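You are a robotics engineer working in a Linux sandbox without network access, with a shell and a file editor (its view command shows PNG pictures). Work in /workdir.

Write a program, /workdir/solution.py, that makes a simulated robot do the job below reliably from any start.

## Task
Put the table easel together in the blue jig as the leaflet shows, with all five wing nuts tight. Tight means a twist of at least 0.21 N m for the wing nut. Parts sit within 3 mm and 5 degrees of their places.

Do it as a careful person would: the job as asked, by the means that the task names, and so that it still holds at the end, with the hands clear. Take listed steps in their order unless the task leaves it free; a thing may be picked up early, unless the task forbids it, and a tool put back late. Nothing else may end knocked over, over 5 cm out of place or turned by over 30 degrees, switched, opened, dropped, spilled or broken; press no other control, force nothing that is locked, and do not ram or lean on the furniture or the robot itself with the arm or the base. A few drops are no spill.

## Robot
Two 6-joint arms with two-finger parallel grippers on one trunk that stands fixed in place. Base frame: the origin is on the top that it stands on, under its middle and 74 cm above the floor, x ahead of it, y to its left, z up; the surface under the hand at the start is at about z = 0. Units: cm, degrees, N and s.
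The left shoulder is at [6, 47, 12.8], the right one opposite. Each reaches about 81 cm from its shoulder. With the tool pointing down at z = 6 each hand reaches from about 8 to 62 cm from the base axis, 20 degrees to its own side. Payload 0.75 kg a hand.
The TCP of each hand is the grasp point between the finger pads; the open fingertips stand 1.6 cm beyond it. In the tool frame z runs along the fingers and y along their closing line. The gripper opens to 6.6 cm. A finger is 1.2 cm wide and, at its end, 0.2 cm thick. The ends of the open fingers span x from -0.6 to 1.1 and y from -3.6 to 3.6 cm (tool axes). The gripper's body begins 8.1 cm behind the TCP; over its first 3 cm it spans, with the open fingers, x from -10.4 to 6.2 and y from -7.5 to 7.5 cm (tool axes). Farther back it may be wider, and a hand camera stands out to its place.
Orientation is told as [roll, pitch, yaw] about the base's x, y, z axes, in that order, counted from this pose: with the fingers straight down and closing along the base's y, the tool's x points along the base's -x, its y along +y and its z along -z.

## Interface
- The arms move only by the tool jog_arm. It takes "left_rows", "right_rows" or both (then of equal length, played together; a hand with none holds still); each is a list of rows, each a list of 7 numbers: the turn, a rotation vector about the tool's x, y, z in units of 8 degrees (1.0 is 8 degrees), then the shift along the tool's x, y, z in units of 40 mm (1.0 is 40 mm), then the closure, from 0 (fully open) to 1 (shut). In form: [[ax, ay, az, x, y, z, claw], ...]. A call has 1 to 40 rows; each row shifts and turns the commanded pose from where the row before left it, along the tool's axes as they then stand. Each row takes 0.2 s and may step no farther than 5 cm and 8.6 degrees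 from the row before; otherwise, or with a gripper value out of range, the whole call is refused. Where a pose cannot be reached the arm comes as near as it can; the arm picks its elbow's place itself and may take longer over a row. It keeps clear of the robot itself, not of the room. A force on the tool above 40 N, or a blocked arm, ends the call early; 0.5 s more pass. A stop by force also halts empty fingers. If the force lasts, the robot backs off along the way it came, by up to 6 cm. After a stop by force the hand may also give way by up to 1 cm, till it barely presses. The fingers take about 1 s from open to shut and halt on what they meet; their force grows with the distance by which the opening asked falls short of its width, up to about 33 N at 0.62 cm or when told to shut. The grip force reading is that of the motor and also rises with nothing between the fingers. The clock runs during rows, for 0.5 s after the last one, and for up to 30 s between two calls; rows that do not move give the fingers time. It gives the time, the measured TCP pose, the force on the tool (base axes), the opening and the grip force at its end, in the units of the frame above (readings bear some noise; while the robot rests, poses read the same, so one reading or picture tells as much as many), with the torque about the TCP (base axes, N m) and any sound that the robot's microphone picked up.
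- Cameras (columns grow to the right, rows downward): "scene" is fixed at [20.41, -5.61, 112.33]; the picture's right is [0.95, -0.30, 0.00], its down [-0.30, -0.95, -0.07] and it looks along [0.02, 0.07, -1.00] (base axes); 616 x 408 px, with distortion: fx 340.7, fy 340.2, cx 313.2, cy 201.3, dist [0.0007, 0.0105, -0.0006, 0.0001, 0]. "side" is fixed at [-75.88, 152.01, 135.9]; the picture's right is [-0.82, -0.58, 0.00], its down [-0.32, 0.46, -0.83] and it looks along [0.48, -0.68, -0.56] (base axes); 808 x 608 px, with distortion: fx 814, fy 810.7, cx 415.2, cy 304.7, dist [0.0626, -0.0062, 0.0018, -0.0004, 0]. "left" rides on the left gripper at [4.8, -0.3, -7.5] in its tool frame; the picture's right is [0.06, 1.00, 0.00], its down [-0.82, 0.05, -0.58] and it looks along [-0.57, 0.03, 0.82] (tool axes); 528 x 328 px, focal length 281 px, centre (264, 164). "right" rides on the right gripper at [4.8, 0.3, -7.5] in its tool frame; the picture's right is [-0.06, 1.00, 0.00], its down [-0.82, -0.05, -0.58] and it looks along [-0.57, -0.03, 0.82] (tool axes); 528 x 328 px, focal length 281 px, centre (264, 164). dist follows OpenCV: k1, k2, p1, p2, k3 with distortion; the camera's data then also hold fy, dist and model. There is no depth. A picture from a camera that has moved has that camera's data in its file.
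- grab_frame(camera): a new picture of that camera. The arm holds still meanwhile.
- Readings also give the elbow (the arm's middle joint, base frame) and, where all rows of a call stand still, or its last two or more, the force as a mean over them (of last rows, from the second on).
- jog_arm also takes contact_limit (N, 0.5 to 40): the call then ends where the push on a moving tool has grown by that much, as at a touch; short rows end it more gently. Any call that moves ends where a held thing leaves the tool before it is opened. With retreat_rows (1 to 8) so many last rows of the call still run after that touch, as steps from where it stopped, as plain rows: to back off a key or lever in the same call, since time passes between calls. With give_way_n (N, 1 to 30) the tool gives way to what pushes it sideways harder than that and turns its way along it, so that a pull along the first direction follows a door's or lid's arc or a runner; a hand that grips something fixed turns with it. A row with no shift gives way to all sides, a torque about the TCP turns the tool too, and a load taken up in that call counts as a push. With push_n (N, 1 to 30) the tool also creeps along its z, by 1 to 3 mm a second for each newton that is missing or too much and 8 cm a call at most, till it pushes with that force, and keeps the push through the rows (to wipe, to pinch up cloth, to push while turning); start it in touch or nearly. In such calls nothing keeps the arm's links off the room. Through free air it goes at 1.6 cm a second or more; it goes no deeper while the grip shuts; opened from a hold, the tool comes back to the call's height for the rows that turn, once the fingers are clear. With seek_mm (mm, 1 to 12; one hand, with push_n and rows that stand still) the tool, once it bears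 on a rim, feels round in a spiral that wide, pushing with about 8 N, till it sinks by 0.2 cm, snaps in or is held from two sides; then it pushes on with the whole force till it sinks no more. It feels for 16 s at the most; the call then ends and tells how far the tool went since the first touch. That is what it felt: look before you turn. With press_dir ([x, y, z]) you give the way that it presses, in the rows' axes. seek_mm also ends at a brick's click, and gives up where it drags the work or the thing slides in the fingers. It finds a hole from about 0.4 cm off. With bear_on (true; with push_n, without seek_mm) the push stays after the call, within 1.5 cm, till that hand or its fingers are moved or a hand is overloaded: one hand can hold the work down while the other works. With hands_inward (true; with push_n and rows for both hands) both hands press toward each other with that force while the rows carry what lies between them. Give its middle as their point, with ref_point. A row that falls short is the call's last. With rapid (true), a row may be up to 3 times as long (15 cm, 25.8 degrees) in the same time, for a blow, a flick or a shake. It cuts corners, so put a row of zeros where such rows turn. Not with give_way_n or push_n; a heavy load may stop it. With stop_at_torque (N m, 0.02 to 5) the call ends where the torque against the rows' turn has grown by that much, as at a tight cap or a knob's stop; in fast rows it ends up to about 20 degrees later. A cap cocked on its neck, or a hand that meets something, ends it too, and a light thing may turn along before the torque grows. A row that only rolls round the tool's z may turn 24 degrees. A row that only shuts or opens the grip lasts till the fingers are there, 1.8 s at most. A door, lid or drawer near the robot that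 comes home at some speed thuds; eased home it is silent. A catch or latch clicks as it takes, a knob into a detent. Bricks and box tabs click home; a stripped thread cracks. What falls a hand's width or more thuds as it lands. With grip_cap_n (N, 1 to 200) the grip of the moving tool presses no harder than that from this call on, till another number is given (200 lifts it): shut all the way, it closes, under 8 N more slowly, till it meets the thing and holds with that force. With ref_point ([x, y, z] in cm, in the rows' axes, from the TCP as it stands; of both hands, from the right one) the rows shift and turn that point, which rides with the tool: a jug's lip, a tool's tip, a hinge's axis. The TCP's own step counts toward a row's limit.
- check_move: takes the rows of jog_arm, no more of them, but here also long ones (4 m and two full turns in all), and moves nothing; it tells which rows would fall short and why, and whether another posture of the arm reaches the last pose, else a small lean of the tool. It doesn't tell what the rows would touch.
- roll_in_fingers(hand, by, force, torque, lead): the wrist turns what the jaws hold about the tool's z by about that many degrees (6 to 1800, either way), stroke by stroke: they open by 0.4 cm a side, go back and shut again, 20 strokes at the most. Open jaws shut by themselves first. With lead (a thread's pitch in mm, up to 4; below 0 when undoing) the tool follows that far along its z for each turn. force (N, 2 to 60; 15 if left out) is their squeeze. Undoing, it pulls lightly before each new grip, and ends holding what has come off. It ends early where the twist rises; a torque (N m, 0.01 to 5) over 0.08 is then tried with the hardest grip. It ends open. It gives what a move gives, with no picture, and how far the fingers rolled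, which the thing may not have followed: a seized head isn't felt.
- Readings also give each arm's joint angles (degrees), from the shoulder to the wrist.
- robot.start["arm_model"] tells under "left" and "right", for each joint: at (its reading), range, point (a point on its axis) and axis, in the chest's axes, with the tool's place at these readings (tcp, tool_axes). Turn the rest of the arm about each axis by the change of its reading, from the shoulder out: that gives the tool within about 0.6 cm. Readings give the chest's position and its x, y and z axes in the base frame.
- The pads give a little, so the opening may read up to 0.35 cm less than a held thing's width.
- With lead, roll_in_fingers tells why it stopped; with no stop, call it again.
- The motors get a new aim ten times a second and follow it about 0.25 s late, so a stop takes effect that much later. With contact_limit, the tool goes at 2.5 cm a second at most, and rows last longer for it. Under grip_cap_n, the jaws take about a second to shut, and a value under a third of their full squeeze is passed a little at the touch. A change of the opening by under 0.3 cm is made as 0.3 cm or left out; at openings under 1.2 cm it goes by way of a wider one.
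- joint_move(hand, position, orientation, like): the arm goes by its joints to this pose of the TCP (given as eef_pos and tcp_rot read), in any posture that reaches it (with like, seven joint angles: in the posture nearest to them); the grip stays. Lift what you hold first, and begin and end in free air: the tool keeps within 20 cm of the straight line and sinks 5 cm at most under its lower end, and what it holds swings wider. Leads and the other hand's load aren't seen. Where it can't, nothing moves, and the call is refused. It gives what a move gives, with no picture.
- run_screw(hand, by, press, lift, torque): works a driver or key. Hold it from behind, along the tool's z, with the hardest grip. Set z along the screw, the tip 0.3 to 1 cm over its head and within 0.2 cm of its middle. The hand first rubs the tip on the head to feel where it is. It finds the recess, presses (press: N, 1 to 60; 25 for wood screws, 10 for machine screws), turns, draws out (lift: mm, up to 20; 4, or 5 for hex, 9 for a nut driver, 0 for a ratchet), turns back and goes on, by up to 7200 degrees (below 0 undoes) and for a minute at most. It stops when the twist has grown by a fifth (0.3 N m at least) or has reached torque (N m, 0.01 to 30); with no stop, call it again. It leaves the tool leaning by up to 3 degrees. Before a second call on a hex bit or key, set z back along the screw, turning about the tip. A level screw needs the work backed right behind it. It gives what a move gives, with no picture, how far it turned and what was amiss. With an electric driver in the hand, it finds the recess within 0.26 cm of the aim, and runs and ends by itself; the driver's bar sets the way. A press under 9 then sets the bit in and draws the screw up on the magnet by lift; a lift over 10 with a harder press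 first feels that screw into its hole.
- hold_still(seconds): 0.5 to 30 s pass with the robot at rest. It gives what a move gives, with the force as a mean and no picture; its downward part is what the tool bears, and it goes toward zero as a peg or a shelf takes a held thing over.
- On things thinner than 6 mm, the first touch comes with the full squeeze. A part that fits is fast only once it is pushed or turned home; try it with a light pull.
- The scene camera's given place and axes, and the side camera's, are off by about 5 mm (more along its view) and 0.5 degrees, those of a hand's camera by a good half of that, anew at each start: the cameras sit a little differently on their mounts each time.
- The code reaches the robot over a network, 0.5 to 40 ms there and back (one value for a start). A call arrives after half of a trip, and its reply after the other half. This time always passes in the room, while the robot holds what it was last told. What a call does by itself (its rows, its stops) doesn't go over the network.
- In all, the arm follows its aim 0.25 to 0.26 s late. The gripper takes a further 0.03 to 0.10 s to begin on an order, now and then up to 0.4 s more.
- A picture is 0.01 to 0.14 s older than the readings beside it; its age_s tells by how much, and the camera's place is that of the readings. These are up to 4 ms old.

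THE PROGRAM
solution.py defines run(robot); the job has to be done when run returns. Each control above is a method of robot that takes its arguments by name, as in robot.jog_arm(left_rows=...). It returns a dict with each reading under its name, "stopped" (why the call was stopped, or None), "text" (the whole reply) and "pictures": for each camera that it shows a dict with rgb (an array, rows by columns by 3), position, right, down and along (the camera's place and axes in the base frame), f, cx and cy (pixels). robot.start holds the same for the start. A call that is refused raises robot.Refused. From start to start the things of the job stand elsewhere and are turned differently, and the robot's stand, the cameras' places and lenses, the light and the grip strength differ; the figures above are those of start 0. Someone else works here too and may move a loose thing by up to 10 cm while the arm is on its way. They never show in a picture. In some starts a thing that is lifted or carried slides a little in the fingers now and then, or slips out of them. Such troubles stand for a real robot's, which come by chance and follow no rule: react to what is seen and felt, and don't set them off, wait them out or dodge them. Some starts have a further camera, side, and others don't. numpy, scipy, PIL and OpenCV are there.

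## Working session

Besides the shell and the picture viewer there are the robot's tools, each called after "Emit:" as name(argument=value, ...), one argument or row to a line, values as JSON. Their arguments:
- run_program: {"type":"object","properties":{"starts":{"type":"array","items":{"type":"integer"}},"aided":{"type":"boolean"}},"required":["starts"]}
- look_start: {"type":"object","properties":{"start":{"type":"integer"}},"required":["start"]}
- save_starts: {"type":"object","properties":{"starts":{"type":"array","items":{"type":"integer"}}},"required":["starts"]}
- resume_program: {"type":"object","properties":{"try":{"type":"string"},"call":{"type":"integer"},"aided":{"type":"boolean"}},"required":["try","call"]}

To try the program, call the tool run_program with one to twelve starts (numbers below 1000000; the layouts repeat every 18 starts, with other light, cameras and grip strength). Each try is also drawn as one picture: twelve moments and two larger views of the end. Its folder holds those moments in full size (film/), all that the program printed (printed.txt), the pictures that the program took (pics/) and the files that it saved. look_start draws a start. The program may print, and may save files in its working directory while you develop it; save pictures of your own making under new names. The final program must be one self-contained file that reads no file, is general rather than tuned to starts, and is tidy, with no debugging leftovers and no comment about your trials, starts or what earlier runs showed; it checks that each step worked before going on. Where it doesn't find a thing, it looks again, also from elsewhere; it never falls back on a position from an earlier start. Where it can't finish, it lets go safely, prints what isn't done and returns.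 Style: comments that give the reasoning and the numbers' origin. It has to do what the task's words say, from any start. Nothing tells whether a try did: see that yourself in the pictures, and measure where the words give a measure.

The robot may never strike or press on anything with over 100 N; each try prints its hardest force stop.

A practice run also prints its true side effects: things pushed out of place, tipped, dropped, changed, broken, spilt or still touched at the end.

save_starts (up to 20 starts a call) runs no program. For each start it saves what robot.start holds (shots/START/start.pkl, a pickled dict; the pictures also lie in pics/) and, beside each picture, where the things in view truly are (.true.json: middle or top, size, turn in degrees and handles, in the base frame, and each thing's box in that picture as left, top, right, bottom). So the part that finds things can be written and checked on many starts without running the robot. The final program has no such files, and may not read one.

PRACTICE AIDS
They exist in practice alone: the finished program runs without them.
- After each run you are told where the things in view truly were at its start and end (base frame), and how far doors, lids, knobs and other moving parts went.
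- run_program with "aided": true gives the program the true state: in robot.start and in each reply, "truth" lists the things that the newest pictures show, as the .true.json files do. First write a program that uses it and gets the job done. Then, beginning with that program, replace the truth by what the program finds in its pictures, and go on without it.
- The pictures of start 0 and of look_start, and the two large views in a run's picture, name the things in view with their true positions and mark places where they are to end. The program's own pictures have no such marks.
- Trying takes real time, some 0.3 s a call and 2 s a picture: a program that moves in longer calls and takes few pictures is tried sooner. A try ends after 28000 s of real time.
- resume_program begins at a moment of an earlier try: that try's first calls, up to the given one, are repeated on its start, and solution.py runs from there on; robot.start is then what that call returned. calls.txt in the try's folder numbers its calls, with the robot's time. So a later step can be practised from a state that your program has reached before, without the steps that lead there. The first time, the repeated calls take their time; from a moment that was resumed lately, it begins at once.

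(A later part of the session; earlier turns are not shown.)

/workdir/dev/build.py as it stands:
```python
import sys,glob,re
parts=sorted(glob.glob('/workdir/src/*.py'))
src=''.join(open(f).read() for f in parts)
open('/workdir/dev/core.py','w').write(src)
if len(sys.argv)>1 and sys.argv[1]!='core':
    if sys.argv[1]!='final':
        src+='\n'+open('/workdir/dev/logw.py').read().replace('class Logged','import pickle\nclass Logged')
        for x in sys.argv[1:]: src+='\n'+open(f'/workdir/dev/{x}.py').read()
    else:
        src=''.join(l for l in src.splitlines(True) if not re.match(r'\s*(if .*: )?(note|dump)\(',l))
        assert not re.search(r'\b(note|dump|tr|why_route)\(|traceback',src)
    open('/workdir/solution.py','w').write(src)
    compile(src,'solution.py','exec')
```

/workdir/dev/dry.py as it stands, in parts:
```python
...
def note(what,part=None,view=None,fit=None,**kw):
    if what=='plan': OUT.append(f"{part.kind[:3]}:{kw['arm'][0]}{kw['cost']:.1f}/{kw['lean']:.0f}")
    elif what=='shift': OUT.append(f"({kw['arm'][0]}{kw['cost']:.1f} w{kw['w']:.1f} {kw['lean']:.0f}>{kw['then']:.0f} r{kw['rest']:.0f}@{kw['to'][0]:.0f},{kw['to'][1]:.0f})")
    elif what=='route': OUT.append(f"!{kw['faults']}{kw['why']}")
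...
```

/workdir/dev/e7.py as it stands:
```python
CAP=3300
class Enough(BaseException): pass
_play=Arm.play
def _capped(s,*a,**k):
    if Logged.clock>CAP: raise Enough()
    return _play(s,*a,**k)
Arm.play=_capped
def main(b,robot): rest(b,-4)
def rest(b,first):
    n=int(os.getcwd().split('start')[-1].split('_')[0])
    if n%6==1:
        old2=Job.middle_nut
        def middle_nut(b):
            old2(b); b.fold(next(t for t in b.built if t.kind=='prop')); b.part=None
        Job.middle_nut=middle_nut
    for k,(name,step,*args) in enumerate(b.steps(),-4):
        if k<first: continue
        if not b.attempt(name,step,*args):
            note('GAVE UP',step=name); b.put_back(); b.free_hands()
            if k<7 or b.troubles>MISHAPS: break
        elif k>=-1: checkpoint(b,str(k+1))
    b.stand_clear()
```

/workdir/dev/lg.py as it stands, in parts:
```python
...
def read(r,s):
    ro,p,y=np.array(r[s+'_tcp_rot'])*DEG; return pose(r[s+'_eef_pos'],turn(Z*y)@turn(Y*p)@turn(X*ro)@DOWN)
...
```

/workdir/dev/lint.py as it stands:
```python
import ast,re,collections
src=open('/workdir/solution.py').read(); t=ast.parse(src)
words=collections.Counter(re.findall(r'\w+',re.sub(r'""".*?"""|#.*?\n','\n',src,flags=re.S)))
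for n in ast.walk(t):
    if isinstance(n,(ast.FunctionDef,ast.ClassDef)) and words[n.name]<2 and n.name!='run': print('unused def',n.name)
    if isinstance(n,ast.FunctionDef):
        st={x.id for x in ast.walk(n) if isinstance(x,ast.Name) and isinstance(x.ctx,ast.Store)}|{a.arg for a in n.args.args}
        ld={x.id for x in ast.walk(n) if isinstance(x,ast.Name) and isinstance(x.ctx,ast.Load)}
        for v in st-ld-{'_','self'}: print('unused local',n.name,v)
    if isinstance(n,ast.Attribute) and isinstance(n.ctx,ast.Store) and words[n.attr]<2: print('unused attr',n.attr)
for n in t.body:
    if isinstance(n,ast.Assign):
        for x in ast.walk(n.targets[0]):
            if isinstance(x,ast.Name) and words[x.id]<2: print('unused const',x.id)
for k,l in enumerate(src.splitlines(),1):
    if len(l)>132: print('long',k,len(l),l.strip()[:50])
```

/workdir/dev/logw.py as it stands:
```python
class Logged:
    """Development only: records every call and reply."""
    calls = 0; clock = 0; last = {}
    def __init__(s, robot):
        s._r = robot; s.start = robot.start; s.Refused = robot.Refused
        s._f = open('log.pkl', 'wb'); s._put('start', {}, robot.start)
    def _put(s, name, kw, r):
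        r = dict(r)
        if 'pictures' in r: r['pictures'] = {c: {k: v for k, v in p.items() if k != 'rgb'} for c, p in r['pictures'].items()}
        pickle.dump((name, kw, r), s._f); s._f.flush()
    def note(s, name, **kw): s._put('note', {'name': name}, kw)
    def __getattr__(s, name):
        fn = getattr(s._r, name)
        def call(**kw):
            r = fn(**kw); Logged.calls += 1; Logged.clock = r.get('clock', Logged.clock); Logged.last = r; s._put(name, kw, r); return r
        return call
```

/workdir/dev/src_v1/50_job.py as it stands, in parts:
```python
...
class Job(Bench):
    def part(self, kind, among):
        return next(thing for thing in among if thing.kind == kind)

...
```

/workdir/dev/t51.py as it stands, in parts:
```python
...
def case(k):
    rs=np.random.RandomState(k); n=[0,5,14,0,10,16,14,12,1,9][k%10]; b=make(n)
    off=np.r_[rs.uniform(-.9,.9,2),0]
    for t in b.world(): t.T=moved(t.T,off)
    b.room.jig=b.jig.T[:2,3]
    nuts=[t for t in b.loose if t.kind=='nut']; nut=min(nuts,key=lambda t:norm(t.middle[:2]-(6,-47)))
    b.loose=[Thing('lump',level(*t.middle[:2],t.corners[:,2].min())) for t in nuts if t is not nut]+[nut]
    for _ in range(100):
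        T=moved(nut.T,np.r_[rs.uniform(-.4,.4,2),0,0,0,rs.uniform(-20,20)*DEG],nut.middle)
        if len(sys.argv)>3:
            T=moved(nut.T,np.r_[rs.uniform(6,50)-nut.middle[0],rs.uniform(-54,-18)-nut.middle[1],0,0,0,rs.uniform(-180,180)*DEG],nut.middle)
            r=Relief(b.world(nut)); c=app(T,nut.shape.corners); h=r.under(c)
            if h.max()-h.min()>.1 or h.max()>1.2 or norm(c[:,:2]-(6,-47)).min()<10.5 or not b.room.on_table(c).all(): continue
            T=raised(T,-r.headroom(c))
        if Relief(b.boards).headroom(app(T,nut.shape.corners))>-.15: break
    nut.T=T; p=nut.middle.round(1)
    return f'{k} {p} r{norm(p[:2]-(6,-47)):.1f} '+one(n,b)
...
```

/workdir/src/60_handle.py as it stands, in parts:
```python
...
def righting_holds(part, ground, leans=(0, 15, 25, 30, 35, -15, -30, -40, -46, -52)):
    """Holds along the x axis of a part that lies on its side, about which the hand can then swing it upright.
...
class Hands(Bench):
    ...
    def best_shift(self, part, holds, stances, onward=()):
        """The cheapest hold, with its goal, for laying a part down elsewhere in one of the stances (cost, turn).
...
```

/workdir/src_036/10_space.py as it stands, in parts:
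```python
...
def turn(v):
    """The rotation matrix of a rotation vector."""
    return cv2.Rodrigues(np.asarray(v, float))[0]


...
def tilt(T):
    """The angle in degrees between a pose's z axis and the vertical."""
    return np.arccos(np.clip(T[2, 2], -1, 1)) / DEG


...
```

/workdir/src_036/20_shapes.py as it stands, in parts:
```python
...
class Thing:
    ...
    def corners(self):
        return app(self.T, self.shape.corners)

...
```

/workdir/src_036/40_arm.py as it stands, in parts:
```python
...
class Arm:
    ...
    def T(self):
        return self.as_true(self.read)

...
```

```bash
cd /workdir; cat dev/dry.py; grep -n "RESTING_TURNS" -B3 -A3 src/35_find.py | head -40; cat dev/d.py
```

```text
"""offline planning check with true layouts"""
import os,sys,json,pickle,time
os.environ['OMP_NUM_THREADS']='1'; os.chdir('/tmp')
exec(open('/workdir/dev/core.py').read()); exec(open('/workdir/dev/logw.py').read()); exec(open('/workdir/dev/d.py').read())
cv2.setNumThreads(1)
OUT=[]
def note(what,part=None,view=None,fit=None,**kw):
    if what=='plan': OUT.append(f"{part.kind[:3]}:{kw['arm'][0]}{kw['cost']:.1f}/{kw['lean']:.0f}")
    elif what=='shift': OUT.append(f"({kw['arm'][0]}{kw['cost']:.1f} w{kw['w']:.1f} {kw['lean']:.0f}>{kw['then']:.0f} r{kw['rest']:.0f}@{kw['to'][0]:.0f},{kw['to'][1]:.0f})")
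    elif what=='route': OUT.append(f"!{kw['faults']}{kw['why']}")
def make(n):
    class Rb: start=pickle.load(open(f'/workdir/shots/{n}/start.pkl','rb'))
    b=Job(Rb); T=layout_truth(n)
    j=[t for t in T if t['name']=='easel jig'][0]; b.jig=Thing('jig',level(*j['centre'][:2],0)); b.room.jig=b.jig.T[:2,3]
    th=true_things(T,b.jig.T); b.boards=[t for t in th if 'board' in t.kind]; b.loose=[t for t in th if 'board' not in t.kind]
    for t in b.loose:
        if t.kind=='washer': t.T=level(*t.T[:3,3],heading((bd:=[x for x in b.boards if x.kind=='rail board'][0]).T[:3,0])); bd.T=moved(bd.T,(t.middle-app(bd.T,STAND))*(1,1,0))
        if t.kind=='nut': t.T=raised(t.T,-Relief(b.boards).headroom(t.corners))
    return b
def one(n):
    b=make(n); t0=time.time(); OUT.clear()
    def locate(kind,avoid):
        P=[t for t in b.loose if t.kind==kind]
        if not P: raise KeyError(kind)
        return min(P,key=lambda t:norm(t.middle-b.jig.middle)+100*sum(norm(t.middle-p)<2 for p in avoid))
    for a in b.arms:
        def follow(aims,a=a): a.aim=a.read=aims[-1]
        a.follow=follow; a.play=lambda *a,**k:None
    def pick(part,hold):
        a=b.use(hold.arm); a.gape=hold.opening; a.travel(raised(part.T@hold.G,4.5),CARRY+3); b.forget(part); b.hold=hold; a.gape=0
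    def lay(goal):
        b.carry(raised(goal,2)); p=b.part; p.T=goal; b.loose.append(p)
        if tilt(goal)<45: p.T=level(*p.T[:2,3],p.corners[:,2].min(),heading(p.T[:3,0]))
        elif p.kind=='nut':
            z=p.corners[:,2].min(); p.T=level(*p.T[:3,3],heading(p.T[:3,0]))@pose(R=turn(X*115*DEG*np.sign(goal[2,1]))); p.T=raised(p.T,z-p.corners[:,2].min())
    def push(part,arm,T,way): OUT.append(f'PUSH{part.kind[:3]}{way.round(1)}lean{180-tilt(T):.0f}'); part.T=moved(part.T,way*.7)
    def inspect(arm,kind,seat): b.part.T=b.jig.T@seat; b.built.append(b.part)
    b.locate=locate; b.pick=pick; b.lay=lay; b.examine=lambda p:p; b.locate_washer=lambda:b.part; b.set_down=lambda s,d:b.carry(raised(b.jig.T@s,d+2.6)); b.let_go=lambda l:None; b.inspect=inspect; b.screw=lambda *a:0; b.astray=lambda p:(0,0); b.push=push
    for name,step,*args in b.steps()[4:]:
        try: step(*args)
        except (Trouble,KeyError) as e:
            OUT.append(f'<<{e}>>')
            if b.part in b.loose: OUT.append(str(b.part.middle.round(1))+f't{tilt(b.part.T):.0f}'); b.forget(b.part)
    return f'{n} '+' '.join(OUT)+f' {time.time()-t0:.0f}s'
if __name__=='__main__':
    from multiprocessing import Pool
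    for s in Pool(2).imap(one,[int(x) for x in sys.argv[1:]] or range(18)): print(s,flush=True)
163-
164-
165-# On level ground a nut stands upright, or lies on its wings and rim with its axis at 115 degrees.
166:RESTING_TURNS = np.vstack([nut_turns([0], range(0, 180, 10), 10), nut_turns([115], [0], 10)])
167-ALL_TURNS = nut_turns(range(15, 181, 15), range(0, 180, 15), 15)
168-
169-
--
201-    windows = [Window(view, point, world) for view in views]
202-    axes = np.vstack([window.axes for window in windows])
203-    rated = []
204:    for turns, slack in ((RESTING_TURNS, 0.5), (ALL_TURNS, 10)):
205-        tried = []
206-        for R in sorted(turns, key=lambda R: -sum(window.match(shape, R)[0] for window in windows))[:50]:
207-            if len(tried) == 3 or any(same_turn(R, other) for other in tried):
import os,time,traceback
np.set_printoptions(precision=2,suppress=True,linewidth=220)
_notes=open('notes.txt','w'); _B=[None]; _n=[0]
NAME={'picture ledge':'ledge','head rail':'head rail','easel leg':'leg','easel mast':'mast','hinged prop':'prop','thick washer':'washer','wing nut':'nut','rail board':'rail board','leg board':'leg board','easel jig':'jig'}
def _fmt(k,v):
    if isinstance(v,np.ndarray) and v.shape==(6,): v=np.r_[v[:3],v[3:]/DEG]
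    if isinstance(v,np.ndarray): return k+'='+','.join(f'{x:.2f}' for x in v.ravel())
    return f'{k}={v:.2f}' if isinstance(v,float) else f'{k}={v}'
def dump(view,part=None):
    _n[0]+=1; W=_B[0].world(part)+([part] if part else [])
    pickle.dump((cv2.imencode('.png',view.rgb)[1],view.opening,view.T,view.tool,view.f,view.centre,[(t.kind,t.T,t is part) for t in W],view.cast),open(f'v{_n[0]:03d}.pkl','wb')); return f'#{_n[0]}'
def note(what,part=None,view=None,fit=None,**kw):
    s=f'[{Logged.calls}|{Logged.clock:.0f}s] {what} '+(part.kind+' ' if part else '')
    if fit is not None: s+=f'{fit.score:.2f}/{fit.count} '
    if view is not None: s+=dump(view,part)+' '
    _notes.write(s+' '.join(_fmt(k,v) for k,v in kw.items())+'\n'); _notes.flush()
def true_things(truth,jigT):
    j=[t for t in truth if t['name']=='easel jig'][0]; C=jigT@inv(level(*j['centre'][:2],0,(j['yaw']+90)*DEG)); out=[]
    for t in truth:
        k=NAME.get(t['name'])
        if not k or k=='jig': continue
        yaw=(t['yaw']+(0 if k in('ledge','head rail','nut','washer') else 90))*DEG; R=turn(Z*yaw)
        if k=='nut' or t['tilt']>60: R=R@turn(X*t['tilt']*DEG)
        m=SHAPES[k].middle.copy()
        if k=='prop': m=np.array([-1.02,0,.4])
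        if k=='rail board': m[2]=.95
        out.append(Thing(k,C@pose(np.array(t['centre'])-R@m,R)))
    return out
def layout_truth(n):
    import json,glob
    T={}
    for f in glob.glob(f'/workdir/shots/{n}/pics/000_*.true.json'):
        for t in json.load(open(f))['things']: T[t['name'],tuple(t['centre'])]=t
    if n==7:
        for t in pickle.load(open('/workdir/dev/truth7.pkl','rb')): T[t['name'],tuple(t['centre'])]=t
    if not any(k[0]=='easel jig' for k in T): T[0]=dict(name='easel jig',yaw=-90,tilt=0,centre=(35.5,-6.6,2) if n in(2,3,7,16) else (35.5,-1.6,2) if n in(4,13,15,17) else (25.5,-6.6,2) if n in(9,10,14) else (30.5,-1.6,2))
    return list(T.values())
def seed(b,robot):
    th=true_things(layout_truth(int(os.getcwd().split('start')[-1].split('_')[0])%18),b.jig.T)
    b.boards=[t for t in th if 'board' in t.kind]; b.loose=[t for t in th if 'board' not in t.kind]
def checkpoint(b,name):
    st={k:v for k,v in b.__dict__.items() if k not in('arms','left','right','busy','room','part','hold')}
    st['_arms']={a.side:{k:v for k,v in a.__dict__.items() if k not in('robot','room')} for a in b.arms}; st['_busy']=[a.side for a in b.busy]; st['_room']=b.room.jig
    def enc(v):
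        if isinstance(v,Thing): return ('Thing',id(v),v.kind,v.T)
        if isinstance(v,list): return [enc(x) for x in v]
        if isinstance(v,dict): return {k:enc(x) for k,x in v.items()}
        return v
    st['_n']=_n[0]
    pickle.dump(enc(st),open(f'ck_{name}.pkl','wb')); note('CHECKPOINT '+name)
def restore(b,path):
    seen={}
    def dec(v):
        if isinstance(v,tuple) and len(v)==4 and isinstance(v[0],str) and v[0]=='Thing': return seen.setdefault(v[1],Thing(v[2],v[3]))
        if isinstance(v,list): return [dec(x) for x in v]
        if isinstance(v,dict): return {k:dec(x) for k,x in v.items()}
        return v
    st=dec(pickle.load(open(path,'rb')))
    for a in b.arms: a.__dict__.update(st['_arms'][a.side])
    b.busy={a for a in b.arms if a.side in st['_busy']}; b.room.jig=st['_room']
    b.__dict__.update({k:v for k,v in st.items() if k[0]!='_'})
def run(robot):
    import traceback
    if not {'left','right'}<=set(robot.start.get('pictures',{})): robot.start['pictures']=pickle.load(open('/workdir/shots/0/start.pkl','rb'))['pictures']
    robot=Logged(robot); b=_B[0]=Job(robot); t0=time.time()
    try: main(b,robot)
    except BaseException: _notes.write(traceback.format_exc(limit=-3))
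    note('end',real=time.time()-t0)
def tr(name,near,r=3):
    for t in Logged.last.get('truth') or []:
        if name in(t['name'],NAME.get(t['name'])) and norm(np.array(t['centre'][:2])-near[:2])<r: return f"{t['centre']}y{t.get('yaw')}t{t.get('tilt')}{t.get('value','')}".replace(' ','')
def nominal(b):
    for t in b.built:
        if t.kind in('ledge','head rail'):
            x,z=(LEDGE_X,PLATE) if t.kind=='ledge' else (HEAD_X,RISER); t.T=level(x,0,z,90*DEG)
    J=level(*b.jig.T[:2,3],0,heading(b.jig.T[:3,0])); old=b.jig.T; b.jig.T=J
    for t in b.built:
        if t.kind in('ledge','head rail'): t.T=J@t.T
    for t in b.built:
        if t.kind in('leg','mast','prop'): t.T=b.slat_seat(int(np.sign(round(app(inv(J),t.T[:3,3])[1]/4))),SLAT*(t.kind=='prop'))
def truth_now(b,kind):
    n=int(os.getcwd().split('start')[-1].split('_')[0])%18
    j=[t for t in layout_truth(n) if t['name']=='easel jig']
    return [t for t in true_things(j+[t for t in Logged.last.get('truth') or [] if t['name']!='easel jig'],b.jig.T) if t.kind==kind]
def why_route(a,route,points):
    aims=np.array(a.course(route,3)); q=joints_of(a.side,aims); sw=app(a.as_true(aims),points); o=~a.room.open_at(sw)
    return f"q{np.flatnonzero(((q<LOWEST)|(q>HIGHEST)).any(0))} wall{sw[o][:1].round()} head{a.room.relief.headroom(sw,1).min():.1f}"
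```

```bash
cd /workdir; python dev/build.py core; sed -e 's/^    nut.T=T; p=/    z=app(T,nut.shape.corners)[:,2].min(); T=level(*T[:3,3],heading(T[:3,0]))@pose(R=turn(X*np.pi)); T=raised(T,z-app(T,nut.shape.corners)[:,2].min())\n    nut.T=T; p=/' dev/t51.py > dev/t62.py; time python dev/t62.py 0 20 r | cut -c1-230
```

```text
0 [ 33.9 -37.6   2. ] r29.4 0 (r0.1 w1.4 0>25 r155@36,-34) (r2.3 w3.2 30>53 r32@34,-32) nut:r0.3/4 2s
1 [ 29.8 -49.    0.9] r23.9 5 (r0.4 w1.4 0>25 r155@36,-34) (r2.3 w3.2 30>53 r32@38,-32) nut:r0.3/4 2s
2 [ 19.7 -46.6   2. ] r13.7 14 (r0.7 w3.2 15>10 r155@34,-38) (r2.3 w3.2 30>53 r32@34,-34) nut:r0.0/0 2s
3 [ 45.1 -50.2   0.9] r39.2 0 (r0.7 w3.2 15>10 r155@34,-38) (r2.3 w3.2 30>53 r32@36,-34) nut:r0.3/4 2s
4 [ 14.7 -22.9   0.9] r25.6 10 (r0.4 w1.4 0>25 r155@26,-16) (r2.6 w3.2 30>53 r32@26,-12) nut:r0.0/0 3s
5 [ 39.2 -37.8   2. ] r34.5 16 (r0.1 w1.4 0>25 r155@36,-38) (r2.3 w3.2 30>53 r32@38,-36) nut:r0.1/0 2s
6 [ 32.  -34.2   2. ] r29.0 14 (r0.1 w1.4 0>25 r155@34,-32) (r2.3 w3.2 30>53 r32@34,-36) nut:r0.0/0 2s
7 [ 26.7 -20.4   0.9] r33.7 12 (r0.2 w1.4 0>25 r155@32,-26) (r2.3 w3.2 30>53 r32@36,-28) nut:r0.3/4 3s
8 [ 30.4 -27.2   2. ] r31.4 1 (r0.1 w1.4 0>25 r155@34,-28) (r2.3 w3.2 30>53 r32@32,-26) nut:r0.5/4 2s
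9 [ 15.6 -38.1   2. ] r13.1 9 (r3.7 w0.2 15>34 r155@30,-32) (r3.1 w3.2 25>51 r39@26,-32) nut:r0.0/0 2s
10 [ 48.7 -53.9   0.9] r43.3 0 (r0.8 w1.4 15>29 r155@36,-36) (r2.3 w3.2 30>53 r32@34,-34) nut:r0.1/0 2s
11 [ 27.6 -54.3   0.9] r22.8 5 (r1.1 w3.2 22>3 r155@34,-36) (r2.3 w3.2 30>53 r32@36,-34) nut:r0.0/0 2s
12 [ 38.5 -27.9   2. ] r37.7 14 (r0.2 w1.4 0>25 r155@32,-32) (r2.4 w3.2 30>53 r32@32,-36) nut:r0.0/0 2s
13 [ 26.  -31.3   2. ] r25.4 0 (r0.2 w1.4 0>25 r155@28,-28) (r2.3 w3.2 30>53 r32@30,-26) nut:r0.3/4 2s
14 [ 21.1 -34.6   2. ] r19.5 10 (r0.3 w1.4 0>25 r155@30,-32) (r2.3 w3.2 30>53 r32@34,-32) nut:r0.0/0 2s
15 [ 29.5 -42.2   2. ] r24.0 16 (r0.2 w1.4 0>25 r155@34,-40) (r2.3 w3.2 30>53 r32@36,-38) nut:r0.1/0 2s
16 [ 16.6 -29.    2. ] r20.9 14 (r0.4 w1.4 0>25 r155@30,-32) (r2.3 w3.2 30>53 r32@34,-32) nut:r0.0/0 2s
17 [ 34.2 -31.4   2. ] r32.2 12 (r0.1 w1.4 0>25 r155@34,-28) (r2.3 w3.2 30>53 r32@36,-26) nut:r0.2/0 2s
18 [ 39.6 -29.4   2. ] r37.9 1 (r0.1 w1.4 0>25 r155@38,-32) (r2.3 w3.2 30>53 r32@36,-30) nut:r0.3/4 2s
19 [ 10.  -30.5   0.9] r17.0 9 (r0.8 w1.4 15>29 r155@30,-32) (r3.1 w3.2 25>51 r39@26,-32) nut:r0.0/0 2s
real	0m20.392s
user	0m36.105s
sys	0m2.489s
```

```bash
cd /workdir; python - <<'EOF'
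s=open('dev/e7.py').read()
s=s.replace('''    for k,(name,step,*args) in enumerate''','''    if n%6==2:
        old3=Hands.plan_shift; done=[]
        def plan_shift(b,part,onward,enough):
            if part.kind=='nut' and not done and 100<tilt(part.T)<130 and abs(part.T[2,0])<.1:
                ground=part.corners[:,2].min()
                h=b.best_shift(part,righting_holds(part,ground),[(0,turn(X*np.pi))])
                if h: done.append(1); note('PRACTICE upside down'); return h
            return old3(b,part,onward,enough)
        Hands.plan_shift=plan_shift
    for k,(name,step,*args) in enumerate''')
open('dev/e7.py','w').write(s)
EOF
python dev/lint.py; python dev/dry.py 2 8 | cut -c1-400; python dev/build.py d e7; timeout 500 python dev/fake.py 4 2>&1 | tail -5 | cut -c1-200
```

```text
unused def seed
unused local seed robot
unused def restore
unused def nominal
unused local nominal old
unused def truth_now
unused local main robot
unused def __getattr__
long 782 176 note("nut?", nut, views[0], rating=rating, score=s
long 1266 136 if rating < 0.55 and not anywhere: note("jig", Non
long 1336 148 note("oblong", None, views[len(tried) % len(views)
long 1378 194 if views: note("is", part, views[0], p=part.middle
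long 1405 167 if found: note("washer?", found[0][1], views[0], s
long 1668 133 spots = own and list(self.berths(part, relief) if 
long 1826 282 note("plan" if hold is direct else "shift", part, 
long 1988 149 note("measured", part, views[0], score=max(scores)
long 2207 134 note("TROUBLE", step=name, why=str(trouble)[:110] 
long 2246 136 r = fn(**kw); Logged.calls += 1; Logged.clock = r.
long 2252 222 NAME={'picture ledge':'ledge','head rail':'head ra
long 2259 197 pickle.dump((cv2.imencode('.png',view.rgb)[1],view
long 2284 221 if not any(k[0]=='easel jig' for k in T): T[0]=dic
long 2291 166 st['_arms']={a.side:{k:v for k,v in a.__dict__.ite
long 2302 134 if isinstance(v,tuple) and len(v)==4 and isinstanc
long 2312 154 if not {'left','right'}<=set(robot.start.get('pict
long 2319 160 if name in(t['name'],NAME.get(t['name'])) and norm
long 2335 133 return f"q{np.flatnonzero(((q<LOWEST)|(q>HIGHEST))
2 led:r0.0/0 hea:r0.0/0 (l1.1 w2.0 15>15 r0@36,-7) leg:r0.0/0 leg:l0.0/0 mas:l0.3/20 pro:l0.8/20 was:r0.3/0 (r0.3 w3.2 0>0 r115@40,-32) (r2.3 w3.2 30>53 r32@36,-32) nut:r0.0/0 (r3.7 w3.2 46>37 r32@30,-32) nut:r0.0/0 (r0.2 w3.2 0>0 r115@34,-42) (r2.3 w3.2 30>53 r32@38,-42) nut:r0.1/0 (r2.4 w3.2 30>53 r32@44,-38) nut:r0.0/0 (r3.6 w3.2 15>15 r0@38,-46) nut:r2.0/10 6s
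8 led:r0.0/0 hea:r0.0/0 (l0.9 w2.0 0>0 r0@30,-2) leg:r0.0/0 leg:l0.0/0 mas:l0.0/0 pro:l0.0/0 was:r0.1/0 (r0.2 w3.2 0>0 r115@32,-34) (r2.3 w3.2 30>53 r32@36,-34) nut:r0.0/0 (r2.8 w3.2 15>15 r75@26,-26) (r2.3 w3.2 30>53 r32@30,-26) nut:r0.0/0 (r3.1 w3.2 25>51 r39@38,-32) nut:r0.3/4 (r2.4 w3.2 30>53 r32@34,-42) nut:r0.3/4 (r0.3 w3.2 0>0 r118@34,-42) (r0.2 w3.2 0>0 r115@34,-38) (r2.3 w3.2 30>53 r32@36
4 the middle nut True 1053 848
   tight {'k': 11, 'M': np.float64(0.49627307582066454), 'off': array([ 0., -0., -0.]), 'op': np.float64(1.5), 'lean': np.float64(6.999999999996476)}
4 the ledge's left nut True 1218 963
   tight {'k': 11, 'M': np.float64(0.49878202512991204), 'off': array([ 0.,  0., -0.]), 'op': np.float64(1.5), 'lean': np.float64(4.000000000000142)}
4 the head rail's left nut True 1498 1181
```

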